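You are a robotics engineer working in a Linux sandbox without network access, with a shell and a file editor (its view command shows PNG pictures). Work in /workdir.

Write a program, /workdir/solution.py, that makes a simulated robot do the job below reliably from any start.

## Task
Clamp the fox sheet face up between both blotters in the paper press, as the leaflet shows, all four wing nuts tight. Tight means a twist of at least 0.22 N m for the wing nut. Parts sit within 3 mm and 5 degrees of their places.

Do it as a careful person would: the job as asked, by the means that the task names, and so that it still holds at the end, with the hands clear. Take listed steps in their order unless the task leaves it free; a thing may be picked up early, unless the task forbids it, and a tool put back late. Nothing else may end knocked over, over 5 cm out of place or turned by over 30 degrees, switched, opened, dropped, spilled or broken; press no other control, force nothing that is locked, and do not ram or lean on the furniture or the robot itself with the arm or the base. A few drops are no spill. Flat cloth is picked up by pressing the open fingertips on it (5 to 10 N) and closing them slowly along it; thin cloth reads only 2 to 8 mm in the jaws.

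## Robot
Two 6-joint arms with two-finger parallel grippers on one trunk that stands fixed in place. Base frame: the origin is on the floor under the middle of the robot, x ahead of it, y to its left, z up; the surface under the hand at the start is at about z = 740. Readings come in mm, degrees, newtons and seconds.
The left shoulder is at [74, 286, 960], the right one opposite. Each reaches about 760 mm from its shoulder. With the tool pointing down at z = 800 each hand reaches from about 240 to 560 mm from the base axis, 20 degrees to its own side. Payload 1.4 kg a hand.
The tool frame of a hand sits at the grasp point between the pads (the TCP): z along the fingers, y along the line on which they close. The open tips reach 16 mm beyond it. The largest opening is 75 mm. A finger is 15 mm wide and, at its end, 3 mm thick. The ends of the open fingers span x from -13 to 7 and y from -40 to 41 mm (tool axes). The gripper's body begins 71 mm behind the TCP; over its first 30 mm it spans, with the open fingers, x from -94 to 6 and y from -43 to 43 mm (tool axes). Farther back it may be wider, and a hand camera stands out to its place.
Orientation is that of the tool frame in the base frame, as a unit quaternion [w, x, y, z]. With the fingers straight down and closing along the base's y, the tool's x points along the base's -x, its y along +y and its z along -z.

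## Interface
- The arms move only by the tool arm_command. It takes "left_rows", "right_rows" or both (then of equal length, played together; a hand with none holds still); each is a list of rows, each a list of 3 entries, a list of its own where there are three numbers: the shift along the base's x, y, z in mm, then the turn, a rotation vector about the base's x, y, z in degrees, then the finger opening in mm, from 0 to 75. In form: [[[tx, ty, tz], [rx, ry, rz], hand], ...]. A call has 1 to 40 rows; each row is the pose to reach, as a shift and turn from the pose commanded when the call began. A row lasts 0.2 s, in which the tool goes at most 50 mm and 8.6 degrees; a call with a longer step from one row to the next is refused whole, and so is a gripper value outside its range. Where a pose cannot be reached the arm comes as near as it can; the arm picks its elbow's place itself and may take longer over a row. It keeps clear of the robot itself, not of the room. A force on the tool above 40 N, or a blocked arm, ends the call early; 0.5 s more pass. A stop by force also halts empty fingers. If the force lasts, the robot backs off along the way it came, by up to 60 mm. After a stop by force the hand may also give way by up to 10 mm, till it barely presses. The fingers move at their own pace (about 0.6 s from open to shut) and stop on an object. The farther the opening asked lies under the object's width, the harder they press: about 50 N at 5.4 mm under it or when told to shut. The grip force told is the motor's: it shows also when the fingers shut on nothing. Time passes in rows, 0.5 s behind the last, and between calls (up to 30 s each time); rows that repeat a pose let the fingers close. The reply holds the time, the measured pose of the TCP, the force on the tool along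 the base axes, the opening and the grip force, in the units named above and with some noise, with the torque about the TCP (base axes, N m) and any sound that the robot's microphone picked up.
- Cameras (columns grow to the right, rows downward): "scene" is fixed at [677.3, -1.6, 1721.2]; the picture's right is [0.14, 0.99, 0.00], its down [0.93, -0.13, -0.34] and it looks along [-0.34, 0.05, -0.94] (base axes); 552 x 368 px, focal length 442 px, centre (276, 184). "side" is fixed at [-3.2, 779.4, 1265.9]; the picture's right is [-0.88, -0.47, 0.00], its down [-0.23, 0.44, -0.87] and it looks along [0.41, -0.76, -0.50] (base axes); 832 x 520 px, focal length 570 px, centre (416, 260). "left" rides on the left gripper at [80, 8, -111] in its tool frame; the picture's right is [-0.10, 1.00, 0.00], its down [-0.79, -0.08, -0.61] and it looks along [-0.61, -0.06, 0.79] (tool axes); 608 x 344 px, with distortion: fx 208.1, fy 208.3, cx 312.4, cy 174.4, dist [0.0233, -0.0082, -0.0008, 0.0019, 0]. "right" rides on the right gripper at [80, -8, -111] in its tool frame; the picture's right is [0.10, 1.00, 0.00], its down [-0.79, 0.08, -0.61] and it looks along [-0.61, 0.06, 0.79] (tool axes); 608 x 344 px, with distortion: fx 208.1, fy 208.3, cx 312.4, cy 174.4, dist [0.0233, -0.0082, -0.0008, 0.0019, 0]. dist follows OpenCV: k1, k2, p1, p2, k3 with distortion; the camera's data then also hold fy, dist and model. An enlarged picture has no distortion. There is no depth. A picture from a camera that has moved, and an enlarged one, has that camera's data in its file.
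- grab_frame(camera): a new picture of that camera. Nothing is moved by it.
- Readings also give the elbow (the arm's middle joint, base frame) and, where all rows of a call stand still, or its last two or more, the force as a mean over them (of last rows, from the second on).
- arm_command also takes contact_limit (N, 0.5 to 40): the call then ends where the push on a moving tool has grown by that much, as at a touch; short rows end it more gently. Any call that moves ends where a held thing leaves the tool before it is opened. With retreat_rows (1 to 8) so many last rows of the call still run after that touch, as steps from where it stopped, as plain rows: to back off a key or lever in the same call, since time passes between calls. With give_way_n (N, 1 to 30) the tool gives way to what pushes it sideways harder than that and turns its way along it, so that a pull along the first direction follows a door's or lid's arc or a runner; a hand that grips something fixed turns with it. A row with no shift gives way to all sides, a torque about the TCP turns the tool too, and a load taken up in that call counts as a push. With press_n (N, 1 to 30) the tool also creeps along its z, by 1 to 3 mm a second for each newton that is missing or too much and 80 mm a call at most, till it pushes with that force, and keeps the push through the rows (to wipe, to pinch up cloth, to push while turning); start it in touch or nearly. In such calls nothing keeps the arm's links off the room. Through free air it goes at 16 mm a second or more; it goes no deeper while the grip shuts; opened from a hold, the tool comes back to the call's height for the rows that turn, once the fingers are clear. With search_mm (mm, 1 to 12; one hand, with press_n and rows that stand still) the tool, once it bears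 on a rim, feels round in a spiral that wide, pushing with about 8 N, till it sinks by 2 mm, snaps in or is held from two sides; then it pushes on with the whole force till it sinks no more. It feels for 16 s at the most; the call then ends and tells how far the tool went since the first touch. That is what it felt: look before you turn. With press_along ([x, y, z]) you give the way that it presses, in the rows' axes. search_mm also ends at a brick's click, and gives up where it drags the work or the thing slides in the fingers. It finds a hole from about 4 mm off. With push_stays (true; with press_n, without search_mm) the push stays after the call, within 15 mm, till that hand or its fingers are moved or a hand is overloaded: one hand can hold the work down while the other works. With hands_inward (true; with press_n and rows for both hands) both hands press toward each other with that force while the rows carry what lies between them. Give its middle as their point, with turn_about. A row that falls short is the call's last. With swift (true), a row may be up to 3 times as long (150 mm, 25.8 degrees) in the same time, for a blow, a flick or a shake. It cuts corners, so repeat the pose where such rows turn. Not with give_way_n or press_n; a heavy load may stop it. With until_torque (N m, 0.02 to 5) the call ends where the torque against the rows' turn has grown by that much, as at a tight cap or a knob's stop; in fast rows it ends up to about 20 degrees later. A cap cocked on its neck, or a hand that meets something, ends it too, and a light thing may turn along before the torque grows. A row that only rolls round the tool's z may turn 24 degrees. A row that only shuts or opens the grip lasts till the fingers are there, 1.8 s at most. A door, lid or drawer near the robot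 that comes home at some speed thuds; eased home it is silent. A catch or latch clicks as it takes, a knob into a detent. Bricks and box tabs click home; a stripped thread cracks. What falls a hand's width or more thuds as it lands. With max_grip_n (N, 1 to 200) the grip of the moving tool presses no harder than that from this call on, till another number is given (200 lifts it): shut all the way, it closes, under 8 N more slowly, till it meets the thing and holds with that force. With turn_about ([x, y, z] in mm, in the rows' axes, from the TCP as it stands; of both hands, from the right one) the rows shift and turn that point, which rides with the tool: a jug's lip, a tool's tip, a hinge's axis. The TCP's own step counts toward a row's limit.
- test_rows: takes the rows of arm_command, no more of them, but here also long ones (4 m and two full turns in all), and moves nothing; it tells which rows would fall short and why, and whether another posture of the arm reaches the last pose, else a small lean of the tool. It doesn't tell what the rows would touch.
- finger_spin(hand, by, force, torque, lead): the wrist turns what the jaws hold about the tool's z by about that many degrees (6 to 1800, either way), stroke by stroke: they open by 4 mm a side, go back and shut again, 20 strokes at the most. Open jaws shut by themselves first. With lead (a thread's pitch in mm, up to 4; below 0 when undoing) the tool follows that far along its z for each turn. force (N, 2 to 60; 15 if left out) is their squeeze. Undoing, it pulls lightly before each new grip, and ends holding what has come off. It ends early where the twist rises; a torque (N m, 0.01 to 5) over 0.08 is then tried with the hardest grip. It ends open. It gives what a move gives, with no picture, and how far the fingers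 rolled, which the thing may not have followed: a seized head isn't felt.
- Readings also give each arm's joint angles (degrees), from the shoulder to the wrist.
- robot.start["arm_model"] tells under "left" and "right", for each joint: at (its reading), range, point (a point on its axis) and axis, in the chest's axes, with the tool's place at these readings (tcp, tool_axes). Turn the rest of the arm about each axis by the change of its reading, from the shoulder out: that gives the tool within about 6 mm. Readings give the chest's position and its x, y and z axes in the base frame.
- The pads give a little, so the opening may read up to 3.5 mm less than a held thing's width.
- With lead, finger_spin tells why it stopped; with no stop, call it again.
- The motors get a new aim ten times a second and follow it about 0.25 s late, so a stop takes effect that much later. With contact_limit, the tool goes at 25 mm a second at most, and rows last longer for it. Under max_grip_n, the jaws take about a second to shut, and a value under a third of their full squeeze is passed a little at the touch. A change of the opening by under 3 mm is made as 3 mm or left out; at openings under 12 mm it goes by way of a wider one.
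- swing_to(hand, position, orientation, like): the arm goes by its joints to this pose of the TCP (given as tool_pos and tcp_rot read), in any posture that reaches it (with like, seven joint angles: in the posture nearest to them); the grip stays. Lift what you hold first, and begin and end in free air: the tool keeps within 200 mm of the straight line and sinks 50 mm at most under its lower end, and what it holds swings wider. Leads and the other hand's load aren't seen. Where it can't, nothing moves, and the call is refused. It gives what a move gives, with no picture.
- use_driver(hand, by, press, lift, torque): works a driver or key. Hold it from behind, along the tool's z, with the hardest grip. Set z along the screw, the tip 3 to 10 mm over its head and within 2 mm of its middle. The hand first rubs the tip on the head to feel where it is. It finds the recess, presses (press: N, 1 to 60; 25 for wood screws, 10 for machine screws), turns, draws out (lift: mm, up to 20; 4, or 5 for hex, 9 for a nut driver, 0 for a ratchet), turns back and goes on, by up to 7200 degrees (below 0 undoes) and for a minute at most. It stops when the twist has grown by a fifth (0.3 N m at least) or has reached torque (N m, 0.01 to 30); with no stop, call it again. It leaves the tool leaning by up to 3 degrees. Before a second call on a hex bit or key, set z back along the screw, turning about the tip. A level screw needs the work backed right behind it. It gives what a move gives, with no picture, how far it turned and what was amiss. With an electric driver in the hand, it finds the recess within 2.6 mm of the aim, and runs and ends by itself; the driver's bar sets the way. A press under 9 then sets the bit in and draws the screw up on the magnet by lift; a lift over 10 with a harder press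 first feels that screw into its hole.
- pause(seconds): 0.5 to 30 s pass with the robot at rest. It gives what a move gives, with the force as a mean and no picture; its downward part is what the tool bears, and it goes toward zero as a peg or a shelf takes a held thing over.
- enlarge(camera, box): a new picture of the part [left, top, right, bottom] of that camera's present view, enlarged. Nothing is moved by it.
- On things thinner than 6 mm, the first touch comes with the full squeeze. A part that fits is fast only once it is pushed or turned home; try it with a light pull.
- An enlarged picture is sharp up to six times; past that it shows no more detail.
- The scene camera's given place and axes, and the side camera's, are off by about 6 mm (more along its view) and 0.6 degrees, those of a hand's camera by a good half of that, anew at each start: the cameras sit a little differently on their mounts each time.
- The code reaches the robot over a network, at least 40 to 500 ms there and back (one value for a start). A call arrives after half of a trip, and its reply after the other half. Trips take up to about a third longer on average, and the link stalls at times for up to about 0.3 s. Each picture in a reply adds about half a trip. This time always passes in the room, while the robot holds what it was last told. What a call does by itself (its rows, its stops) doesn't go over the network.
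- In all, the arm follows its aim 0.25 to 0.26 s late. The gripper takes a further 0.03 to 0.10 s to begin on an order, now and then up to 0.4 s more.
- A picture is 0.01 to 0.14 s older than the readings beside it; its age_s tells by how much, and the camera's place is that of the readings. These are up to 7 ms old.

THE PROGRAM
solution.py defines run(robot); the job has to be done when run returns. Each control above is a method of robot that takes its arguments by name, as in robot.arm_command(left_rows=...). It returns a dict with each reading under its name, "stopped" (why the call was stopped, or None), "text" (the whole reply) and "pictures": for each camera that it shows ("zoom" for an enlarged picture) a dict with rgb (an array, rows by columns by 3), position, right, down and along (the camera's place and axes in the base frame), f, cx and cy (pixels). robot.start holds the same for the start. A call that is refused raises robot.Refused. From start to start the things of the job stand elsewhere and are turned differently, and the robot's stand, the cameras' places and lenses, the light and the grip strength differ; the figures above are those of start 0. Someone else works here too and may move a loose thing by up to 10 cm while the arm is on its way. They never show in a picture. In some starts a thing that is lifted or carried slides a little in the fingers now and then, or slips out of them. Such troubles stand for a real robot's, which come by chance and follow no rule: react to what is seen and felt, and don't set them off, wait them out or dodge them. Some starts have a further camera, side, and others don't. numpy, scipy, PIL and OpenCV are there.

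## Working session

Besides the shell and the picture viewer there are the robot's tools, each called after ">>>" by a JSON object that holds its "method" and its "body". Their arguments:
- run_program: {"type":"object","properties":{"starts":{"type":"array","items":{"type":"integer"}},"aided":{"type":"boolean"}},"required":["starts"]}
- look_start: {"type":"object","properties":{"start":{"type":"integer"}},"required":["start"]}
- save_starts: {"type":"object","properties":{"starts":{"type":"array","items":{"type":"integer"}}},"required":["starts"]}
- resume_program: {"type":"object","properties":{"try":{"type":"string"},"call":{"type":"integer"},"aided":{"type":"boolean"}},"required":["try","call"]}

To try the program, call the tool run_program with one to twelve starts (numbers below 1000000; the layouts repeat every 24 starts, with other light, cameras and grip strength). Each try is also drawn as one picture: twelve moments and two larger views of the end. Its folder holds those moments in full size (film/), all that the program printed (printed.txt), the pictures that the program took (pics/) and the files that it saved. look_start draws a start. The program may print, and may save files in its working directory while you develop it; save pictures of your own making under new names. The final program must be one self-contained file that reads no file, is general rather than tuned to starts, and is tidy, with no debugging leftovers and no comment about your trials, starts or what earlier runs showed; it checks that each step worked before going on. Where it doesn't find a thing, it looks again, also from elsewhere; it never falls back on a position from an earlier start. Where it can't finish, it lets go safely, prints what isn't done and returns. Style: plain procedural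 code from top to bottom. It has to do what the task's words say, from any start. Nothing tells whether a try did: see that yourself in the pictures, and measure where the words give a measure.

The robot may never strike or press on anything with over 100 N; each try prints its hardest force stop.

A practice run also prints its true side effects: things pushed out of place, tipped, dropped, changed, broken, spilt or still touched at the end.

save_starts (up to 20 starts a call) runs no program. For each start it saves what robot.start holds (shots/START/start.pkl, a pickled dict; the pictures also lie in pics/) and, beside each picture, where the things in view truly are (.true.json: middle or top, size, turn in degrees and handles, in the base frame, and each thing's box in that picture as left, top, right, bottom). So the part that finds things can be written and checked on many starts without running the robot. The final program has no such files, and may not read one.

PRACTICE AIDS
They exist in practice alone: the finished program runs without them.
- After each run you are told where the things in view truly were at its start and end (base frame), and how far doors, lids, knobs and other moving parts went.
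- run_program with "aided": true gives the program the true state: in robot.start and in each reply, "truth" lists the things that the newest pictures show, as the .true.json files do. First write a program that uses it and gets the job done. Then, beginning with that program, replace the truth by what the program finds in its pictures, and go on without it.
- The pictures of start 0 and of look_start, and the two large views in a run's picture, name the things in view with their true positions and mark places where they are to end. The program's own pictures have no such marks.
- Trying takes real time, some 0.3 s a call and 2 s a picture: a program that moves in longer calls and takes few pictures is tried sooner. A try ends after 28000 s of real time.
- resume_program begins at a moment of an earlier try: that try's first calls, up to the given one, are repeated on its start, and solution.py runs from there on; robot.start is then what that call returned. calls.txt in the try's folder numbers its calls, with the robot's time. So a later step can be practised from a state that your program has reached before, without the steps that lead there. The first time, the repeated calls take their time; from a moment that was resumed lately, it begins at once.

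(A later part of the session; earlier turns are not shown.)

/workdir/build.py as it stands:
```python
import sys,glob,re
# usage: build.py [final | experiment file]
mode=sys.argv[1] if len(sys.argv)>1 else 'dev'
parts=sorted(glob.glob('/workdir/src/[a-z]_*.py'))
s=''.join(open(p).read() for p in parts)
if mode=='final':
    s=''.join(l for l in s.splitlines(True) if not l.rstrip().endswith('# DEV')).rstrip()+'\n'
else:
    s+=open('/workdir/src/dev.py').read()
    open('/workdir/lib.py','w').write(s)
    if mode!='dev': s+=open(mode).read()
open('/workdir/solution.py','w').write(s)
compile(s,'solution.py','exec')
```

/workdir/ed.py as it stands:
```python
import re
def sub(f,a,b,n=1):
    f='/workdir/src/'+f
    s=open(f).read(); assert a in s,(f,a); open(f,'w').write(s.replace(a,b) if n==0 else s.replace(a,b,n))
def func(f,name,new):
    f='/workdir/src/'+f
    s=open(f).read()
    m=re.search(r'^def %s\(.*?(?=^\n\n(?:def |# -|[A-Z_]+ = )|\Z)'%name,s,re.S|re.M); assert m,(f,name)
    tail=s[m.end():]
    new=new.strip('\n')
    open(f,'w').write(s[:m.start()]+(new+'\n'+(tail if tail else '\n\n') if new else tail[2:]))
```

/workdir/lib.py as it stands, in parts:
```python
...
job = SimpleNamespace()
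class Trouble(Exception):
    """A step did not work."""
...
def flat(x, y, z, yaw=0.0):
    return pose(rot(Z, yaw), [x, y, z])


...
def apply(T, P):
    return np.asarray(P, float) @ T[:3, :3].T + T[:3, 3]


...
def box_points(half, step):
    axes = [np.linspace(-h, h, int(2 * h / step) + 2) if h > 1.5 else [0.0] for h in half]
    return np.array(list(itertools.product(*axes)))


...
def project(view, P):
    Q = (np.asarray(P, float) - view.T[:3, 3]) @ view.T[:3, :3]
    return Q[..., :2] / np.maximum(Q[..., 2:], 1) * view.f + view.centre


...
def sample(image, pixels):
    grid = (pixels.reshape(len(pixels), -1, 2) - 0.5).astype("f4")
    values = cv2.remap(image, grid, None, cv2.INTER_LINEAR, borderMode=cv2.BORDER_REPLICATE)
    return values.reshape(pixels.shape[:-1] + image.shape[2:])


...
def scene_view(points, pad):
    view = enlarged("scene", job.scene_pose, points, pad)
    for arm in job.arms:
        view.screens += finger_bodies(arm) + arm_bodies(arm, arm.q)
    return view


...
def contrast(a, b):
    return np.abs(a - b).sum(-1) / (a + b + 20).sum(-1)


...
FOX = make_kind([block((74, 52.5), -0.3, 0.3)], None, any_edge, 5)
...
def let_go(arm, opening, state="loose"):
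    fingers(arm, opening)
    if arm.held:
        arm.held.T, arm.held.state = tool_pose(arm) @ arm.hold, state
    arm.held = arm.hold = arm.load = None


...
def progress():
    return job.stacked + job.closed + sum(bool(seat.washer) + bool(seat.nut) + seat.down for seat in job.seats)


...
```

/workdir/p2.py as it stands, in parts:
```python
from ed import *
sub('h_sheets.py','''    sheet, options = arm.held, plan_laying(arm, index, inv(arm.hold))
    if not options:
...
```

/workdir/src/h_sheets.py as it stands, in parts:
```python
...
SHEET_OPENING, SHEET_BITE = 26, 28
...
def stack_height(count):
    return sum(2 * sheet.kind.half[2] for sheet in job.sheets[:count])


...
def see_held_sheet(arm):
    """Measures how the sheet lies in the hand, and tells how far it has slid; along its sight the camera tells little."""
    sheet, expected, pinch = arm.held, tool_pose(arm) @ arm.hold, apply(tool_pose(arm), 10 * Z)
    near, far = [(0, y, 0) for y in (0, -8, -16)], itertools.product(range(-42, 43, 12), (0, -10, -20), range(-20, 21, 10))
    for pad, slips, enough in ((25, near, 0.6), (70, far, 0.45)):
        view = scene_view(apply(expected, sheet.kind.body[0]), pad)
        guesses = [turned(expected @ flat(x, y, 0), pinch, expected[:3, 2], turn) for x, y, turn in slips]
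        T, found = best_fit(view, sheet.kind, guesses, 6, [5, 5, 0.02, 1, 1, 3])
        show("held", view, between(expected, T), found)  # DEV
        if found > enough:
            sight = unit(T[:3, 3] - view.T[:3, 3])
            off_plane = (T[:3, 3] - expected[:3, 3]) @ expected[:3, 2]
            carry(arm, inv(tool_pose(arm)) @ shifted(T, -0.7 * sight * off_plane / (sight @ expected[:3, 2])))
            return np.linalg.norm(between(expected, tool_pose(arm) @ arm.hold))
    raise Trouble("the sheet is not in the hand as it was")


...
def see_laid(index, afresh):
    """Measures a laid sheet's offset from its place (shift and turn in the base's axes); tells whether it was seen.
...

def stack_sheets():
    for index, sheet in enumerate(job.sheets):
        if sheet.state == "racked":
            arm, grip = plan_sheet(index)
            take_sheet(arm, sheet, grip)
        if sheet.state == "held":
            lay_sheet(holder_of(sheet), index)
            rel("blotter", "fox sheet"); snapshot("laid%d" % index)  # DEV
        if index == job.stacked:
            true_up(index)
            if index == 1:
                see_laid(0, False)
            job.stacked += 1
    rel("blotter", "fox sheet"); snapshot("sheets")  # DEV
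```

View /workdir/start0/pics/000_side.png

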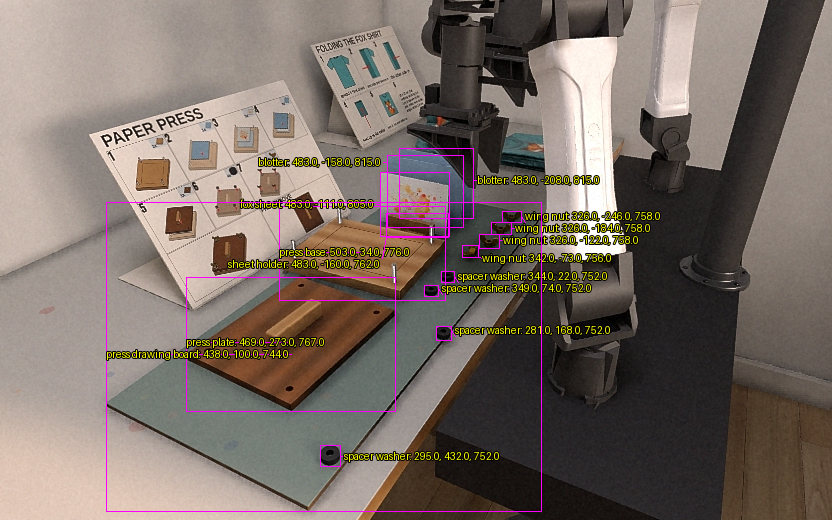

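```bash
cd /workdir && cat > p3.py <<'E'
from ed import *
sub('h_sheets.py','''def stack_sheets():''','''def check_face(sheet):
    points = apply(sheet.T, box_points((60, 40, 0), 2))
    view = scene_view(points, 5)
    colours = sample(view.image, project(view, points))
    if np.mean(contrast(colours, np.percentile(colours, 90, axis=0)) > 0.12) < 0.04:
        raise Trouble("the fox sheet does not lie face up")


def stack_sheets():''')
sub('h_sheets.py','''            if index == 1:
                see_laid(0, False)
''','''            if sheet.kind is FOX:
                check_face(sheet)
                see_laid(0, False)
''')
sub('h_sheets.py','''    raise Trouble("the sheet is not in the hand as it was")
''','''    if job.setbacks > 1 and progress() <= job.reached:
        let_go(arm, SHEET_OPENING, "laid")
        sheet.T = job.base @ flat(0, 0, stack_height(job.stacked + 1))
    raise Trouble("the sheet is not in the hand as it was")
''')
sub('h_sheets.py','''    """Measures how the sheet lies in the hand, and tells how far it has slid; along its sight the camera tells little."""
''','''    """Measures over the base how the sheet lies in the hand, and tells how far it has slid.

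    Along its line of sight the camera tells little. A sheet that is missed time and again has fallen.
    """
''')
E
python3 p3.py; python3 build.py; timeout 900 python3 t9.py 0 2>&1 | tail -5 | cut -c1-200
```

```text
0 Lw>2 Lw>1 Rw5~t0 Ln~t90 TOW(-124,100,-3) Lw>0 Rw22>3 Rn>2 Ln>0 Ln>1 Rn5~t0 Ln>3 back left 24s
```

>>> {"method": "run_program", "body": {"starts": [72,73,74,75,76,77,78,79,80,81,82,83], "aided": true}}

```text
start 72: the program ran to its end; ended at 2144 s after 1308 calls; force stops 0; side effects: none; picture: runs/051_start72/film.png
truly, at the start (base frame, mm): press base middle [503.0, 34.0, 776.0], turned -87.0 degrees; blotter middle [483.0, -158.0, 815.0], turned 90.0 degrees; fox sheet middle [483.0, -111.0, 805.0], turned -90.0 degrees; blotter middle [483.0, -208.0, 815.0], turned 90.0 degrees; press plate middle [469.0, 273.0, 767.0], turned -3.0 degrees; spacer washer middle [349.0, 74.0, 752.0], turned 48.0 degrees; spacer washer middle [344.0, 22.0, 752.0], turned -143.0 degrees; spacer washer middle [281.0, 168.0, 752.0], turned 123.0 degrees; spacer washer middle [295.0, 432.0, 752.0], turned 133.0 degrees; wing nut middle [342.0, -73.0, 756.0], turned 87.0 degrees; wing nut middle [326.0, -122.0, 758.0], turned 175.0 degrees; wing nut middle [326.0, -184.0, 758.0], turned -170.0 degrees; wing nut middle [326.0, -246.0, 758.0], turned -155.0 degrees; sheet holder middle [483.0, -160.0, 762.0], turned -90.0 degrees; press drawing board middle [438.0, 100.0, 744.0], turned -90.0 degrees
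truly, at the end (base frame, mm): press base middle [505.0, 38.0, 776.0], turned -89.0 degrees; blotter middle [506.0, 38.0, 771.0], turned -90.0 degrees; fox sheet middle [504.0, 39.0, 772.0], turned -92.0 degrees; blotter middle [505.0, 40.0, 774.0], turned -92.0 degrees; press plate middle [506.0, 39.0, 794.0], turned -89.0 degrees; spacer washer middle [603.0, 114.0, 791.0], turned 31.0 degrees; spacer washer middle [410.0, -39.0, 791.0], turned -53.0 degrees; spacer washer middle [407.0, 111.0, 791.0], turned 147.0 degrees; spacer washer middle [605.0, -35.0, 791.0], turned 80.0 degrees; wing nut middle [406.0, 112.0, 805.0], turned -101.0 degrees; wing nut middle [602.0, 115.0, 805.0], turned -104.0 degrees; wing nut middle [605.0, -35.0, 805.0], turned 38.0 degrees; wing nut middle [409.0, -38.0, 805.0], turned -115.0 degrees; folded shirt middle [403.0, -645.0, 771.0], turned -89.0 degrees
The press is loaded and its four nuts are tight.

start 73: the program ran to its end; ended at 1898 s after 1122 calls; force stops 0; side effects: none; picture: runs/051_start73/film.png
truly, at the start (base frame, mm): press base middle [508.0, 200.0, 776.0], turned -90.0 degrees; blotter middle [533.0, -58.0, 815.0], turned 90.0 degrees; fox sheet middle [533.0, -11.0, 805.0], turned -90.0 degrees; blotter middle [533.0, -108.0, 815.0], turned 90.0 degrees; press plate middle [523.0, 455.0, 767.0], turned -90.0 degrees; spacer washer middle [474.0, 327.0, 752.0], turned 33.0 degrees; spacer washer middle [334.0, 592.0, 752.0], turned -153.0 degrees; spacer washer middle [395.0, 600.0, 749.0], turned 162.0 degrees; spacer washer middle [375.0, 382.0, 752.0], turned -25.0 degrees; wing nut middle [376.0, 40.0, 758.0], turned 160.0 degrees; wing nut middle [370.0, -1.0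, 756.0], turned 19.0 degrees; wing nut middle [376.0, -84.0, 758.0], turned -170.0 degrees; wing nut middle [387.0, -160.0, 756.0], turned 90.0 degrees; folded shirt middle [453.0, -545.0, 771.0], turned -89.0 degrees; press drawing board middle [488.0, 200.0, 744.0], turned -90.0 degrees; folded shirt middle [463.0, -541.0, 750.0], turned -91.0 degrees
truly, at the end (base frame, mm): press base middle [511.0, 204.0, 776.0], turned -91.0 degrees; blotter middle [511.0, 204.0, 771.0], turned -92.0 degrees; fox sheet middle [510.0, 204.0, 772.0], turned -92.0 degrees; blotter middle [509.0, 204.0, 774.0], turned -92.0 degrees; press plate middle [510.0, 204.0, 794.0], turned -91.0 degrees; spacer washer middle [410.0, 132.0, 791.0], turned -78.0 degrees; spacer washer middle [415.0, 281.0, 791.0], turned 152.0 degrees; spacer washer middle [607.0, 126.0, 791.0], turned 52.0 degrees; spacer washer middle [610.0, 276.0, 791.0], turned -56.0 degrees; wing nut middle [411.0, 132.0, 805.0], turned -159.0 degrees; wing nut middle [607.0, 127.0, 805.0], turned 38.0 degrees; wing nut middle [610.0, 277.0, 805.0], turned -122.0 degrees; wing nut middle [414.0, 282.0, 805.0], turned 59.0 degrees
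The press is loaded and its four nuts are tight.

start 74: the program ran to its end; ended at 2501 s after 1874 calls; force stops 0; side effects: none; picture: runs/051_start74/film.png
truly, at the start (base frame, mm): press base middle [508.0, 200.0, 776.0], turned -90.0 degrees; blotter middle [533.0, -58.0, 815.0], turned 90.0 degrees; fox sheet middle [533.0, -11.0, 805.0], turned -90.0 degrees; blotter middle [533.0, -108.0, 815.0], turned 90.0 degrees; press plate middle [539.0, 542.0, 767.0], turned 0.0 degrees; spacer washer middle [341.0, 211.0, 752.0], turned 87.0 degrees; spacer washer middle [355.0, 321.0, 752.0], turned -81.0 degrees; spacer washer middle [375.0, 427.0, 752.0], turned 71.0 degrees; spacer washer middle [332.0, 544.0, 752.0], turned -70.0 degrees; wing nut middle [377.0, 20.0, 756.0], turned 148.0 degrees; wing nut middle [376.0, -22.0, 758.0], turned 175.0 degrees; wing nut middle [369.0, -100.0, 756.0], turned 14.0 degrees; wing nut middle [376.0, -146.0, 758.0], turned -155.0 degrees; folded shirt middle [453.0, -545.0, 771.0], turned -89.0 degrees; folded shirt middle [463.0, -540.0, 750.0], turned -91.0 degrees; press drawing board middle [488.0, 200.0, 744.0], turned -90.0 degrees
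truly, at the end (base frame, mm): press base middle [514.0, 203.0, 776.0], turned -93.0 degrees; blotter middle [515.0, 203.0, 771.0], turned -95.0 degrees; fox sheet middle [513.0, 203.0, 772.0], turned -94.0 degrees; blotter middle [513.0, 202.0, 774.0], turned -96.0 degrees; press plate middle [514.0, 203.0, 794.0], turned -92.0 degrees; spacer washer middle [413.0, 133.0, 791.0], turned 61.0 degrees; spacer washer middle [420.0, 282.0, 791.0], turned -57.0 degrees; spacer washer middle [616.0, 273.0, 791.0], turned 50.0 degrees; spacer washer middle [608.0, 124.0, 791.0], turned -117.0 degrees; wing nut middle [413.0, 133.0, 805.0], turned -127.0 degrees; wing nut middle [616.0, 273.0, 805.0], turned -139.0 degrees; wing nut middle [420.0, 282.0, 805.0], turned 50.0 degrees; wing nut middle [609.0, 123.0, 805.0], turned -168.0 degrees; folded shirt middle [453.0, -545.0, 771.0], turned -89.0 degrees
The press is loaded and its four nuts are tight.

start 75: the program ran to its end; ended at 1967 s after 1198 calls; force stops 0; side effects: none; picture: runs/051_start75/film.png
truly, at the start (base frame, mm): press base middle [558.0, 150.0, 776.0], turned -90.0 degrees; blotter middle [583.0, -108.0, 815.0], turned 90.0 degrees; fox sheet middle [583.0, -61.0, 805.0], turned -90.0 degrees; blotter middle [583.0, -158.0, 815.0], turned 90.0 degrees; press plate middle [597.0, 409.0, 767.0], turned -86.0 degrees; spacer washer middle [384.0, 523.0, 752.0], turned -89.0 degrees; spacer washer middle [381.0, 188.0, 752.0], turned 137.0 degrees; spacer washer middle [374.0, 273.0, 750.0], turned 17.0 degrees; spacer washer middle [536.0, 539.0, 752.0], turned 101.0 degrees; wing nut middle [426.0, -10.0, 758.0], turned 160.0 degrees; wing nut middle [438.0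, -86.0, 756.0], turned 70.0 degrees; wing nut middle [441.0, -143.0, 756.0], turned -55.0 degrees; wing nut middle [426.0, -196.0, 758.0], turned -155.0 degrees; sheet holder middle [583.0, -110.0, 762.0], turned -90.0 degrees; press drawing board middle [538.0, 150.0, 744.0], turned -90.0 degrees
truly, at the end (base frame, mm): press base middle [564.0, 153.0, 775.0], turned -92.0 degrees; blotter middle [563.0, 153.0, 770.0], turned -92.0 degrees; fox sheet middle [563.0, 153.0, 771.0], turned -93.0 degrees; blotter middle [564.0, 153.0, 773.0], turned -92.0 degrees; press plate middle [563.0, 153.0, 793.0], turned -92.0 degrees; spacer washer middle [467.0, 231.0, 789.0], turned -120.0 degrees; spacer washer middle [463.0, 81.0, 789.0], turned 135.0 degrees; spacer washer middle [663.0, 225.0, 791.0], turned 23.0 degrees; spacer washer middle [659.0, 75.0, 791.0], turned 51.0 degrees; wing nut middle [664.0, 224.0, 805.0], turned -125.0 degrees; wing nut middle [468.0, 231.0, 803.0], turned -175.0 degrees; wing nut middle [463.0, 81.0, 803.0], turned 35.0 degrees; wing nut middle [659.0, 74.0, 805.0], turned 48.0 degrees
The press is loaded and its four nuts are tight.

start 76: the program ran to its end; ended at 2334 s after 1245 calls; force stops 0; side effects: none; picture: runs/051_start76/film.png
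truly, at the start (base frame, mm): press base middle [508.0, 150.0, 776.0], turned -90.0 degrees; blotter middle [533.0, -108.0, 815.0], turned 90.0 degrees; fox sheet middle [533.0, -61.0, 805.0], turned -90.0 degrees; blotter middle [533.0, -158.0, 815.0], turned 90.0 degrees; press plate middle [533.0, 407.0, 767.0], turned 83.0 degrees; spacer washer middle [339.0, 289.0, 752.0], turned -62.0 degrees; spacer washer middle [377.0, 518.0, 752.0], turned 159.0 degrees; spacer washer middle [324.0, 164.0, 750.0], turned -43.0 degrees; spacer washer middle [608.0, 272.0, 752.0], turned 99.0 degrees; wing nut middle [376.0, -10.0, 758.0], turned 160.0 degrees; wing nut middle [376.0, -72.0, 758.0], turned 175.0 degrees; wing nut middle [376.0, -134.0, 758.0], turned -170.0 degrees; wing nut middle [376.0, -196.0, 758.0], turned -155.0 degrees; press drawing board middle [488.0, 150.0, 744.0], turned -90.0 degrees; folded shirt middle [453.0, -595.0, 771.0], turned -89.0 degrees; folded shirt middle [463.0, -591.0, 750.0], turned -91.0 degrees
truly, at the end (base frame, mm): press base middle [511.0, 151.0, 775.0], turned -90.0 degrees; blotter middle [512.0, 151.0, 770.0], turned -91.0 degrees; fox sheet middle [512.0, 150.0, 771.0], turned -92.0 degrees; blotter middle [511.0, 151.0, 773.0], turned -91.0 degrees; press plate middle [511.0, 151.0, 793.0], turned 90.0 degrees; spacer washer middle [412.0, 77.0, 789.0], turned -98.0 degrees; spacer washer middle [413.0, 227.0, 789.0], turned 97.0 degrees; spacer washer middle [609.0, 225.0, 791.0], turned 5.0 degrees; spacer washer middle [608.0, 75.0, 791.0], turned 134.0 degrees; wing nut middle [412.0, 77.0, 803.0], turned -151.0 degrees; wing nut middle [609.0, 225.0, 805.0], turned -123.0 degrees; wing nut middle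 [413.0, 227.0, 803.0], turned -117.0 degrees; wing nut middle [608.0, 75.0, 805.0], turned -128.0 degrees
The press is loaded and its four nuts are tight.

start 77: the program ran to its end; ended at 2215 s after 1382 calls; force stops 0; side effects: none; picture: runs/051_start77/film.png
truly, at the start (base frame, mm): press base middle [560.0, 167.0, 776.0], turned -91.0 degrees; blotter middle [583.0, -58.0, 815.0], turned 90.0 degrees; fox sheet middle [583.0, -11.0, 805.0], turned -90.0 degrees; blotter middle [583.0, -108.0, 815.0], turned 90.0 degrees; press plate middle [584.0, 480.0, 767.0], turned -96.0 degrees; spacer washer middle [385.0, 338.0, 752.0], turned 45.0 degrees; spacer washer middle [393.0, 550.0, 752.0], turned -98.0 degrees; spacer washer middle [392.0, 230.0, 752.0], turned 52.0 degrees; spacer washer middle [422.0, 598.0, 750.0], turned 114.0 degrees; wing nut middle [426.0, 40.0, 758.0], turned 160.0 degrees; wing nut middle [426.0, -22.0, 758.0], turned 175.0 degrees; wing nut middle [426.0, -84.0, 758.0], turned -170.0 degrees; wing nut middle [426.0, -146.0, 758.0], turned -155.0 degrees; press drawing board middle [538.0, 200.0, 744.0], turned -90.0 degrees; folded shirt middle [503.0, -544.0, 771.0], turned -89.0 degrees; folded shirt middle [513.0, -540.0, 750.0], turned -91.0 degrees
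truly, at the end (base frame, mm): press base middle [552.0, 165.0, 776.0], turned -94.0 degrees; blotter middle [553.0, 166.0, 771.0], turned -94.0 degrees; fox sheet middle [552.0, 165.0, 772.0], turned -95.0 degrees; blotter middle [552.0, 166.0, 774.0], turned -95.0 degrees; press plate middle [552.0, 165.0, 794.0], turned -95.0 degrees; spacer washer middle [460.0, 247.0, 791.0], turned 10.0 degrees; spacer washer middle [655.0, 232.0, 793.0], turned -140.0 degrees; spacer washer middle [448.0, 98.0, 789.0], turned -54.0 degrees; spacer washer middle [643.0, 82.0, 791.0], turned -6.0 degrees; wing nut middle [448.0, 97.0, 803.0], turned 154.0 degrees; wing nut middle [656.0, 231.0, 807.0], turned -162.0 degrees; wing nut middle [460.0, 247.0, 805.0], turned 111.0 degrees; wing nut middle [644.0, 82.0, 805.0], turned -139.0 degrees
The press is loaded and its four nuts are tight.

start 78: the program ran to its end; ended at 1818 s after 1160 calls; force stops 0; side effects: none; picture: runs/051_start78/film.png
truly, at the start (base frame, mm): press base middle [508.0, 0.0, 776.0], turned -90.0 degrees; blotter middle [533.0, -258.0, 815.0], turned 90.0 degrees; fox sheet middle [533.0, -211.0, 805.0], turned -90.0 degrees; blotter middle [533.0, -308.0, 815.0], turned 90.0 degrees; press plate middle [523.0, 255.0, 767.0], turned -90.0 degrees; spacer washer middle [344.0, 128.0, 752.0], turned 7.0 degrees; spacer washer middle [440.0, 132.0, 752.0], turned 25.0 degrees; spacer washer middle [504.0, 379.0, 752.0], turned -63.0 degrees; spacer washer middle [360.0, 392.0, 752.0], turned -139.0 degrees; wing nut middle [394.0, -150.0, 756.0], turned -165.0 degrees; wing nut middle [376.0, -222.0, 758.0], turned 175.0 degrees; wing nut middle [376.0, -284.0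, 758.0], turned -170.0 degrees; wing nut middle [376.0, -346.0, 758.0], turned -155.0 degrees; sheet holder middle [533.0, -260.0, 762.0], turned -90.0 degrees; press drawing board middle [488.0, 0.0, 744.0], turned -90.0 degrees
truly, at the end (base frame, mm): press base middle [510.0, -1.0, 775.0], turned -92.0 degrees; blotter middle [511.0, -1.0, 770.0], turned -91.0 degrees; fox sheet middle [510.0, -1.0, 771.0], turned -93.0 degrees; blotter middle [509.0, -2.0, 773.0], turned -93.0 degrees; press plate middle [509.0, -1.0, 793.0], turned -92.0 degrees; spacer washer middle [409.0, -72.0, 789.0], turned -18.0 degrees; spacer washer middle [414.0, 78.0, 788.0], turned -83.0 degrees; spacer washer middle [611.0, 70.0, 791.0], turned -67.0 degrees; spacer washer middle [605.0, -79.0, 791.0], turned -174.0 degrees; wing nut middle [611.0, 71.0, 805.0], turned 68.0 degrees; wing nut middle [415.0, 78.0, 803.0], turned 69.0 degrees; wing nut middle [605.0, -79.0, 805.0], turned 54.0 degrees; wing nut middle [409.0, -72.0, 803.0], turned -31.0 degrees
The press is loaded and its four nuts are tight.

start 79: the program ran to its end; ended at 1959 s after 1144 calls; force stops 0; side effects: none; picture: runs/051_start79/film.png
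truly, at the start (base frame, mm): press base middle [508.0, 100.0, 776.0], turned -90.0 degrees; blotter middle [533.0, -158.0, 815.0], turned 90.0 degrees; fox sheet middle [533.0, -111.0, 805.0], turned -90.0 degrees; blotter middle [533.0, -208.0, 815.0], turned 90.0 degrees; press plate middle [523.0, 355.0, 767.0], turned -90.0 degrees; spacer washer middle [374.0, 312.0, 752.0], turned 1.0 degrees; spacer washer middle [324.0, 112.0, 750.0], turned 152.0 degrees; spacer washer middle [345.0, 413.0, 752.0], turned -150.0 degrees; spacer washer middle [440.0, 502.0, 749.0], turned 115.0 degrees; wing nut middle [376.0, -60.0, 758.0], turned 160.0 degrees; wing nut middle [376.0, -122.0, 758.0], turned 175.0 degrees; wing nut middle [365.0, -194.0, 756.0], turned -120.0 degrees; wing nut middle [364.0, -241.0, 756.0], turned -21.0 degrees; sheet holder middle [533.0, -160.0, 762.0], turned -90.0 degrees; press drawing board middle [488.0, 100.0, 744.0], turned -90.0 degrees
truly, at the end (base frame, mm): press base middle [513.0, 101.0, 776.0], turned -92.0 degrees; blotter middle [513.0, 101.0, 771.0], turned -94.0 degrees; fox sheet middle [514.0, 101.0, 772.0], turned -95.0 degrees; blotter middle [513.0, 101.0, 774.0], turned -95.0 degrees; press plate middle [513.0, 101.0, 794.0], turned -93.0 degrees; spacer washer middle [411.0, 30.0, 791.0], turned -46.0 degrees; spacer washer middle [607.0, 23.0, 791.0], turned 36.0 degrees; spacer washer middle [418.0, 180.0, 791.0], turned 158.0 degrees; spacer washer middle [613.0, 172.0, 791.0], turned 19.0 degrees; wing nut middle [614.0, 172.0, 805.0], turned -103.0 degrees; wing nut middle [412.0, 30.0, 805.0], turned -47.0 degrees; wing nut middle [418.0, 180.0, 805.0], turned 69.0 degrees; wing nut middle [608.0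, 22.0, 805.0], turned -123.0 degrees
The press is loaded and its four nuts are tight.

start 80: the program ran to its end; ended at 1995 s after 1070 calls; force stops 0; side effects: none; picture: runs/051_start80/film.png
truly, at the start (base frame, mm): press base middle [558.0, 200.0, 776.0], turned -90.0 degrees; blotter middle [583.0, -58.0, 815.0], turned 90.0 degrees; fox sheet middle [583.0, -11.0, 805.0], turned -90.0 degrees; blotter middle [583.0, -108.0, 815.0], turned 90.0 degrees; press plate middle [573.0, 455.0, 767.0], turned -90.0 degrees; spacer washer middle [413.0, 586.0, 752.0], turned -165.0 degrees; spacer washer middle [395.0, 281.0, 752.0], turned 165.0 degrees; spacer washer middle [489.0, 329.0, 752.0], turned 115.0 degrees; spacer washer middle [382.0, 440.0, 752.0], turned 9.0 degrees; wing nut middle [405.0, 55.0, 756.0], turned 138.0 degrees; wing nut middle [412.0, -34.0, 756.0], turned 92.0 degrees; wing nut middle [426.0, -84.0, 758.0], turned -170.0 degrees; wing nut middle [426.0, -146.0, 758.0], turned -155.0 degrees; sheet holder middle [583.0, -60.0, 762.0], turned -90.0 degrees; press drawing board middle [538.0, 200.0, 744.0], turned -90.0 degrees
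truly, at the end (base frame, mm): press base middle [454.0, 288.0, 775.0], turned -92.0 degrees; blotter middle [454.0, 289.0, 770.0], turned -92.0 degrees; fox sheet middle [454.0, 288.0, 771.0], turned -93.0 degrees; blotter middle [453.0, 288.0, 773.0], turned -95.0 degrees; press plate middle [455.0, 288.0, 793.0], turned -92.0 degrees; spacer washer middle [554.0, 360.0, 791.0], turned 162.0 degrees; spacer washer middle [354.0, 217.0, 789.0], turned 59.0 degrees; spacer washer middle [359.0, 366.0, 789.0], turned 20.0 degrees; spacer washer middle [550.0, 210.0, 791.0], turned -34.0 degrees; wing nut middle [359.0, 367.0, 805.0], turned 130.0 degrees; wing nut middle [364.0, 426.0, 747.0], turned 127.0 degrees; wing nut middle [554.0, 360.0, 806.0], turned 135.0 degrees; wing nut middle [354.0, 217.0, 804.0], turned 120.0 degrees
Not done: putting on the nuts, tightening the nuts, sliding the press back to its place (the fingers did not get down beside the part).

start 81: the program ran to its end; ended at 1976 s after 1198 calls; force stops 0; side effects: none; picture: runs/051_start81/film.png
truly, at the start (base frame, mm): press base middle [508.0, 100.0, 776.0], turned -90.0 degrees; blotter middle [533.0, -158.0, 815.0], turned 90.0 degrees; fox sheet middle [533.0, -111.0, 805.0], turned -90.0 degrees; blotter middle [533.0, -208.0, 815.0], turned 90.0 degrees; press plate middle [523.0, 355.0, 767.0], turned -90.0 degrees; spacer washer middle [341.0, 387.0, 752.0], turned 169.0 degrees; spacer washer middle [358.0, 223.0, 752.0], turned 139.0 degrees; spacer washer middle [415.0, 476.0, 752.0], turned 172.0 degrees; spacer washer middle [322.0, 489.0, 749.0], turned 23.0 degrees; wing nut middle [376.0, -60.0, 758.0], turned 160.0 degrees;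 wing nut middle [376.0, -122.0, 758.0], turned 175.0 degrees; wing nut middle [376.0, -184.0, 758.0], turned -170.0 degrees; wing nut middle [376.0, -246.0, 758.0], turned -155.0 degrees; sheet holder middle [533.0, -160.0, 762.0], turned -90.0 degrees; press drawing board middle [488.0, 100.0, 744.0], turned -90.0 degrees
truly, at the end (base frame, mm): press base middle [514.0, 104.0, 775.0], turned -91.0 degrees; blotter middle [514.0, 104.0, 770.0], turned -90.0 degrees; fox sheet middle [514.0, 104.0, 771.0], turned -91.0 degrees; blotter middle [513.0, 104.0, 773.0], turned -89.0 degrees; press plate middle [513.0, 104.0, 793.0], turned -91.0 degrees; spacer washer middle [415.0, 31.0, 789.0], turned 99.0 degrees; spacer washer middle [416.0, 181.0, 788.0], turned -25.0 degrees; spacer washer middle [612.0, 178.0, 791.0], turned 122.0 degrees; spacer washer middle [610.0, 27.0, 791.0], turned 0.0 degrees; wing nut middle [613.0, 177.0, 805.0], turned -150.0 degrees; wing nut middle [611.0, 27.0, 805.0], turned -140.0 degrees; wing nut middle [417.0, 180.0, 803.0], turned -133.0 degrees; wing nut middle [415.0, 30.0, 803.0], turned -60.0 degrees
The press is loaded and its four nuts are tight.

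start 82: the program ran to its end; ended at 1992 s after 1474 calls; force stops 2, the hardest at 50 N; side effects: none; picture: runs/051_start82/film.png
truly, at the start (base frame, mm): press base middle [558.0, 200.0, 776.0], turned -90.0 degrees; blotter middle [583.0, -58.0, 815.0], turned 90.0 degrees; fox sheet middle [583.0, -11.0, 805.0], turned -90.0 degrees; blotter middle [583.0, -108.0, 815.0], turned 90.0 degrees; press plate middle [507.0, 597.0, 767.0], turned -2.0 degrees; spacer washer middle [435.0, 426.0, 752.0], turned 26.0 degrees; spacer washer middle [407.0, 242.0, 752.0], turned 39.0 degrees; spacer washer middle [372.0, 381.0, 749.0], turned -172.0 degrees; spacer washer middle [372.0, 491.0, 749.0], turned 144.0 degrees; wing nut middle [425.0, 49.0, 756.0], turned -112.0 degrees; wing nut middle [426.0, -22.0, 758.0], turned 175.0 degrees; wing nut middle [426.0, -84.0, 758.0], turned -170.0 degrees; wing nut middle [426.0, -146.0, 758.0], turned -155.0 degrees; press drawing board middle [538.0, 200.0, 744.0], turned -90.0 degrees; folded shirt middle [503.0, -544.0, 771.0], turned -89.0 degrees; folded shirt middle [513.0, -540.0, 750.0], turned -91.0 degrees
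truly, at the end (base frame, mm): press base middle [502.0, 213.0, 776.0], turned -89.0 degrees; blotter middle [505.0, 215.0, 771.0], turned -89.0 degrees; fox sheet middle [513.0, 249.0, 772.0], turned -90.0 degrees; blotter middle [509.0, 211.0, 774.0], turned -93.0 degrees; press plate middle [503.0, 211.0, 794.0], turned -89.0 degrees; spacer washer middle [406.0, 136.0, 791.0], turned -10.0 degrees; spacer washer middle [371.0, 242.0, 748.0], turned 27.0 degrees; spacer washer middle [403.0, 286.0, 791.0], turned 178.0 degrees; spacer washer middle [371.0, 491.0, 744.0], turned 151.0 degrees; wing nut middle [429.0, 51.0, 756.0], turned -112.0 degrees; wing nut middle [430.0, -22.0, 758.0], turned 175.0 degrees; wing nut middle [430.0, -84.0, 758.0], turned -170.0 degrees; wing nut middle [430.0, -146.0, 758.0], turned -155.0 degrees
Not done: putting on the washers, putting on the nuts, tightening the nuts, sliding the press back to its place (the fingers did not get down beside the part).

start 83: the program ran to its end; ended at 2162 s after 1297 calls; force stops 0; side effects: none; picture: runs/051_start83/film.png
truly, at the start (base frame, mm): press base middle [458.0, 0.0, 776.0], turned -90.0 degrees; blotter middle [483.0, -258.0, 815.0], turned 90.0 degrees; fox sheet middle [483.0, -211.0, 805.0], turned -90.0 degrees; blotter middle [483.0, -308.0, 815.0], turned 90.0 degrees; press plate middle [470.0, 355.0, 767.0], turned 163.0 degrees; spacer washer middle [340.0, 150.0, 752.0], turned 110.0 degrees; spacer washer middle [274.0, 48.0, 750.0], turned -38.0 degrees; spacer washer middle [497.0, 171.0, 752.0], turned 154.0 degrees; spacer washer middle [273.0, 106.0, 750.0], turned 154.0 degrees; wing nut middle [326.0, -160.0, 758.0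], turned 160.0 degrees; wing nut middle [326.0, -222.0, 758.0], turned 175.0 degrees; wing nut middle [320.0, -295.0, 756.0], turned -64.0 degrees; wing nut middle [326.0, -346.0, 758.0], turned -155.0 degrees; sheet holder middle [483.0, -260.0, 762.0], turned -90.0 degrees; press drawing board middle [438.0, 0.0, 744.0], turned -90.0 degrees
truly, at the end (base frame, mm): press base middle [463.0, -3.0, 776.0], turned -90.0 degrees; blotter middle [464.0, 0.0, 771.0], turned -90.0 degrees; fox sheet middle [463.0, -1.0, 772.0], turned -90.0 degrees; blotter middle [464.0, -2.0, 774.0], turned -89.0 degrees; press plate middle [464.0, -2.0, 794.0], turned 90.0 degrees; spacer washer middle [366.0, 72.0, 791.0], turned 80.0 degrees; spacer washer middle [561.0, 72.0, 791.0], turned -27.0 degrees; spacer washer middle [365.0, -78.0, 791.0], turned 115.0 degrees; spacer washer middle [561.0, -78.0, 791.0], turned 24.0 degrees; wing nut middle [561.0, 71.0, 805.0], turned 67.0 degrees; wing nut middle [365.0, 72.0, 805.0], turned 67.0 degrees; wing nut middle [561.0, -79.0, 805.0], turned 40.0 degrees; wing nut middle [365.0, -78.0, 805.0], turned -49.0 degrees
The press is loaded and its four nuts are tight.
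```

```bash
cd /workdir; for s in 72 73 74 75 76 77 78 79 80 81 82 83; do echo "== $s slides $(grep -c 'slide with' runs/051_start$s/log.txt)"; grep 'TROUBLE' runs/051_start$s/log.txt | cut -c1-150 | head -14; done
```

```text
== 72 slides 5
[1067 #746] TROUBLE put_nuts Trouble('the arm was stopped: stopped in row 7 (right hand): the held thing left the tool; the commanded pose is now the 
[1304 #882] TROUBLE put_nuts Trouble('the arm was stopped: stopped in row 3 (left hand): the held thing left the tool; the commanded pose is now the m
== 73 slides 3
[969 #644] TROUBLE put_nuts Trouble('the arm was stopped: stopped in row 7 (right hand): the held thing left the tool; the commanded pose is now the m
[1254 #786] TROUBLE put_nuts Trouble('the arm was stopped: stopped in row 7 (right hand): the held thing left the tool; the commanded pose is now the 
== 74 slides 4
[594 #545] TROUBLE put_washers Trouble('a washer or a nut does not go on its stud')
[641 #596] TROUBLE put_washers Trouble('a stud is not where it was seen')
[719 #682] TROUBLE put_washers Trouble('a stud is not where it was seen')
[848 #810] TROUBLE put_washers Trouble('a washer or a nut does not go on its stud')
[896 #863] TROUBLE put_washers Trouble('a stud is not where it was seen')
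[939 #911] TROUBLE put_washers Trouble('a stud is not where it was seen')
[1080 #1054] TROUBLE put_washers Trouble('a washer or a nut does not go on its stud')
[1824 #1494] TROUBLE put_nuts Trouble('a part is not where it was seen')
== 75 slides 2
[799 #601] TROUBLE put_nuts Trouble('the arm was stopped: stopped in row 8 (right hand): the held thing left the tool; the commanded pose is now the m
[1257 #829] TROUBLE put_nuts Trouble('the part is no longer in the hand as it was')
== 76 slides 4
[127 #85] TROUBLE stack_sheets Trouble('the base is not where it was')
[2177 #1146] TROUBLE tighten_nuts Trouble('a nut does not stand on its stud as it should')
== 77 slides 6
[632 #505] TROUBLE put_nuts Trouble('a nut does not stand on its stud as it should')
[685 #552] TROUBLE put_nuts Trouble('a nut does not stand on its stud as it should')
[1210 #796] TROUBLE put_nuts Trouble('the arm was stopped: stopped in row 4 (right hand): the held thing left the tool; the commanded pose is now the 
[1248 #830] TROUBLE put_nuts Trouble('the arm was stopped: stopped in row 1 (right hand): the held thing left the tool; the commanded pose is now the 
[1524 #978] TROUBLE tighten_nuts Trouble('a nut does not stand on its stud as it should')
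[1911 #1168] TROUBLE tighten_nuts Trouble('a nut does not stand on its stud as it should')
[2035 #1245] TROUBLE tighten_nuts Trouble('a nut does not stand on its stud as it should')
== 78 slides 3
[757 #596] TROUBLE put_nuts Trouble('the arm was stopped: stopped in row 1 (left hand): the held thing left the tool; the commanded pose is now the me
== 79 slides 3
== 80 slides 5
[1177 #650] TROUBLE put_nuts Trouble('the arm was stopped: stopped in row 8 (left hand): the held thing left the tool; the commanded pose is now the m
[1735 #891] TROUBLE put_nuts Trouble('the arm was stopped: stopped in row 14 (left hand): the held thing left the tool; the commanded pose is now the 
[1775 #918] TROUBLE put_nuts Trouble('the fingers did not get down beside the part')
[1813 #945] TROUBLE put_nuts Trouble('the fingers did not get down beside the part')
[1848 #969] TROUBLE put_nuts Trouble('the fingers did not get down beside the part')
[1883 #993] TROUBLE put_nuts Trouble('the fingers did not get down beside the part')
[1917 #1017] TROUBLE put_nuts Trouble('the fingers did not get down beside the part')
[1953 #1042] TROUBLE put_nuts Trouble('the fingers did not get down beside the part')
[1990 #1068] TROUBLE put_nuts Trouble('the fingers did not get down beside the part')
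== 81 slides 3
[343 #261] TROUBLE put_washers Trouble('a part is not where it was seen')
[950 #648] TROUBLE put_nuts Trouble('a stud is not where it was seen')
[1739 #1028] TROUBLE tighten_nuts Trouble('a nut does not stand on its stud as it should')
== 82 slides 7
[653 #447] TROUBLE lay_plate Trouble('the arm was stopped: stopped in row 10 (left hand): the held thing left the tool; the commanded pose is now the 
[783 #543] TROUBLE lay_plate Trouble('the plate is not in the hand as it was')
[927 #648] TROUBLE lay_plate Trouble('the plate is not in the hand as it was')
[1157 #806] TROUBLE lay_plate Trouble('the plate is not in the hand as it was')
[1348 #939] TROUBLE lay_plate Trouble('the arm was stopped: stopped in row 6 (left hand): the force on the tool passed its limit at 43 N (the readings
[1510 #1067] TROUBLE put_washers Trouble('a part is not where it was seen')
[1542 #1094] TROUBLE put_washers Trouble('a part is not where it was seen')
[1573 #1121] TROUBLE put_washers Trouble('a part is not where it was seen')
[1604 #1147] TROUBLE put_washers Trouble('the arm was stopped: stopped in row 16 (left hand): the force on the tool passed its limit at 50 N (the read
[1748 #1263] TROUBLE put_washers Trouble('a part is not where it was seen')
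[1781 #1292] TROUBLE put_washers Trouble('the fingers did not get down beside the part')
[1815 #1322] TROUBLE put_washers Trouble('the fingers did not get down beside the part')
[1851 #1353] TROUBLE put_washers Trouble('the fingers did not get down beside the part')
[1884 #1383] TROUBLE put_washers Trouble('the fingers did not get down beside the part')
== 83 slides 3
[772 #601] TROUBLE put_nuts Trouble('a part is not where it was seen')
[1456 #910] TROUBLE put_nuts Trouble('the fingers did not close on the part as they should')
[1496 #944] TROUBLE put_nuts Trouble('the arm was stopped: stopped in row 7 (right hand): the held thing left the tool; the commanded pose is now the 
```

```bash
cd /workdir && for s in 72 73 74 75 76 77 78 79 80 81 82 83; do echo "== $s"; grep -B1 'snapshot sheets\|snapshot plate' runs/051_start$s/log.txt | grep TRUE | sed "s/'otter', //g; s/\.0//g" | cut -c1-200; done
```

```text
== 72
[415 #350] TRUE [503, 34] -870 [([1, 0, -5], -1, 0), ([0, 0, -2], -2, 0), ('sheet', [-1, 0, -4], -3, 0)]
[471 #392] TRUE [503, 34] -870 [([1, 0, -5], -1, 0), ([0, 0, -2], -3, 0), ('plate', [0, -1, 18], 0, 0)]
== 73
[330 #253] TRUE [508, 200] -900 [([0, 0, -5], -1, 0), ([0, 0, -2], -1, 0), ('sheet', [0, 1, -4], -1, 0)]
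[373 #282] TRUE [508, 200] -900 [([0, 0, -5], -1, 0), ([0, 0, -2], -1, 0), ('plate', [1, 1, 18], 0, 0)]
== 74
[356 #307] TRUE [508, 200] -900 [([0, 1, -5], -2, 0), ([1, 1, -2], -2, 0), ('sheet', [0, 0, -4], -1, 0)]
[405 #346] TRUE [508, 200] -900 [([1, 1, -5], -2, 0), ([0, -1, -2], -4, 0), ('plate', [1, 0, 18], 0, 0)]
== 75
[286 #233] TRUE [558, 150] -900 [([0, 1, -5], 0, 0), ([0, 0, -2], 0, 0), ('sheet', [-1, 1, -4], -1, 0)]
[330 #264] TRUE [558, 150] -900 [([0, 1, -5], 0, 0), ([0, 0, -2], -1, 0), ('plate', [-1, 1, 18], 0, 0)]
== 76
[470 #311] TRUE [508, 150] -900 [([1, 0, -5], 0, 0), ([0, -1, -2], -1, 0), ('sheet', [0, -1, -4], -2, 0)]
[531 #349] TRUE [508, 150] -900 [([1, 0, -5], 0, 0), ([0, 0, -2], -1, 0), ('plate', [0, 0, 18], 0, 0)]
== 77
[410 #308] TRUE [560, 167] -910 [([1, 1, -5], 0, 0), ([0, 1, -2], 0, 0), ('sheet', [0, 0, -4], -1, 0)]
[457 #339] TRUE [560, 167] -910 [([1, 1, -5], 0, 0), ([1, 1, -2], -1, 0), ('plate', [1, 0, 18], 0, 0)]
== 78
[306 #280] TRUE [508, 0] -900 [([1, 0, -5], 1, 0), ([0, 0, -2], -1, 0), ('sheet', [0, 1, -4], -1, 0)]
[354 #314] TRUE [508, 0] -900 [([1, 0, -5], 1, 0), ([0, 0, -2], -1, 0), ('plate', [1, 0, 18], 0, 0)]
== 79
[327 #252] TRUE [508, 100] -900 [([0, -1, -5], -1, 0), ([0, 0, -2], -2, 0), ('sheet', [1, -1, -4], -2, 0)]
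[380 #291] TRUE [508, 100] -900 [([0, -1, -5], -1, 0), ([0, 0, -2], -3, 0), ('plate', [0, 0, 18], 0, 0)]
== 80
[578 #341] TRUE [558, 200] -900 [([0, 1, -5], -1, 0), ([-1, 0, -2], -3, 0), ('sheet', [0, 0, -4], -1, 0)]
[644 #376] TRUE [558, 200] -900 [([0, 1, -5], -1, 0), ([-1, 0, -2], -3, 0), ('plate', [1, 0, 18], 0, 0)]
== 81
[287 #212] TRUE [508, 100] -900 [([0, 1, -5], 1, 0), ([0, 0, -2], 1, 0), ('sheet', [1, 1, -4], 0, 0)]
[330 #242] TRUE [508, 100] -900 [([0, 1, -5], 1, 0), ([0, 1, -2], 1, 0), ('plate', [0, 0, 18], -1, 0)]
== 82
[636 #437] TRUE [558, 200] -900 [([2, 3, -5], 0, 0), ([0, 1, -2], -3, 0), ('sheet', [6, 40, -4], 0, 0)]
[1458 #1021] TRUE [501, 213] -890 [([1, 2, -5], 0, 0), ([4, 0, -2], -5, 0), ('plate', [-1, 1, 18], 0, 0)]
== 83
[320 #247] TRUE [458, 0] -900 [([0, 0, -5], 1, 0), ([1, 0, -2], 1, 0), ('sheet', [-1, 0, -4], 1, 0)]
[380 #290] TRUE [458, 0] -900 [([0, 0, -5], 1, 0), ([0, 0, -2], 1, 0), ('plate', [1, -1, 18], 0, 0)]
```

```bash
cd /workdir && for s in 72 73 75 77 78 80 83; do grep -n -B9 'TROUBLE.*left the tool' runs/051_start$s/log.txt | grep -v 'regain\|>>\|^--' | sed 's/^[0-9]*[-:]//' | cut -c1-130 | grep 'MOVE\|NUT\|gap\|TROUBLE\|down\|pull\|touch\|lined' | sed "s/^/$s /"; done
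```

```text
72 [1060 #741] down [ 0.61  0.43 -0.93  0.07 -0.08  0.02] [ 1.2 -0.9  5.4]
72 [1062 #742] gap 37.40 39.50
72 [1067 #746] TROUBLE put_nuts Trouble('the arm was stopped: stopped in row 7 (right hand): the held thing left the tool; the comman
72 [1289 #870] MOVE left [395.07 297.78 755.84] 91.21 (180, 41) -28 [389.75 297.15 771.19]
72 [1298 #877] down [ 1.78  0.45  0.06  0.14 -0.84  0.2 ] [-4.2 -0.6  8.9]
72 [1299 #878] gap 37.80 39.50
72 [1304 #882] TROUBLE put_nuts Trouble('the arm was stopped: stopped in row 3 (left hand): the held thing left the tool; the command
73 [958 #638] down [ 2.65 -0.02 -0.47  0.13 -0.41 -0.12] [ 0.5 -1.1  4.4]
73 [960 #639] gap 36.90 39.50
73 [969 #644] TROUBLE put_nuts Trouble('the arm was stopped: stopped in row 7 (right hand): the held thing left the tool; the command
73 [1228 #771] MOVE right [ 372.55 -169.04  755.27] 88.81 (0, -13) 44 [389.09   3.73 769.59]
73 [1244 #780] down [ 1.03  0.21 -0.09  0.01 -0.14 -0.22] [ 0.7 -0.2  4. ]
73 [1245 #781] gap 37.20 39.50
73 [1254 #786] TROUBLE put_nuts Trouble('the arm was stopped: stopped in row 7 (right hand): the held thing left the tool; the comman
75 [792 #596] down [ 0.98 -0.03 -1.24  0.15 -0.36  0.15] [-0.1  1.5  3.3]
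75 [793 #597] gap 37.10 39.50
75 [799 #601] TROUBLE put_nuts Trouble('the arm was stopped: stopped in row 8 (right hand): the held thing left the tool; the command
77 [1188 #781] MOVE right [ 442.41 -152.79  747.76] 0.44 (0, 5) 5 [425.46   7.21 765.52]
77 [1206 #793] down [ 0.76 -0.71 -1.13  0.13 -0.24 -0.38] [-0.4 -0.7  4.8]
77 [1207 #794] gap 14.60 16
77 [1210 #796] TROUBLE put_nuts Trouble('the arm was stopped: stopped in row 4 (right hand): the held thing left the tool; the comman
77 [1236 #822] down [-1.79 -1.28 -1.05 -0.2   0.39 -0.23] [ 0.2 -0.4  4.1]
77 [1238 #823] gap 37.70 39.50
77 [1248 #830] TROUBLE put_nuts Trouble('the arm was stopped: stopped in row 1 (right hand): the held thing left the tool; the comman
78 [745 #589] down [ 2.57  1.4   0.27 -0.31 -0.29 -0.27] [-0.8  1.6  2.1]
78 [746 #590] gap 37.10 39.50
78 [757 #596] TROUBLE put_nuts Trouble('the arm was stopped: stopped in row 1 (left hand): the held thing left the tool; the commande
80 [1162 #642] down [-1.41 -0.18 -1.07 -0.17  0.24  0.11] [-1.3  0.2  0.9]
80 [1163 #643] gap 37.20 39.50
80 [1177 #650] TROUBLE put_nuts Trouble('the arm was stopped: stopped in row 8 (left hand): the held thing left the tool; the command
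80 [1715 #880] MOVE left [410.97 431.97 757.86] 88.27 (0, -19) 44 [418.11 436.31 769.52]
80 [1725 #886] down [ 0.34  1.68 -0.17  0.28 -0.04 -0.45] [1.7 0.  3.1]
80 [1727 #887] gap 37.30 39.50
80 [1735 #891] TROUBLE put_nuts Trouble('the arm was stopped: stopped in row 14 (left hand): the held thing left the tool; the comman
83 [1470 #928] MOVE right [ 311.15 -307.45  754.69] 88.65 (0, -13) 44 [364.89 -42.57 769.57]
83 [1486 #938] down [ 0.39 -0.84  0.18 -0.06 -0.19 -0.05] [ 0.  -0.8  6.6]
83 [1487 #939] gap 37.40 39.50
83 [1496 #944] TROUBLE put_nuts Trouble('the arm was stopped: stopped in row 7 (right hand): the held thing left the tool; the comman
```

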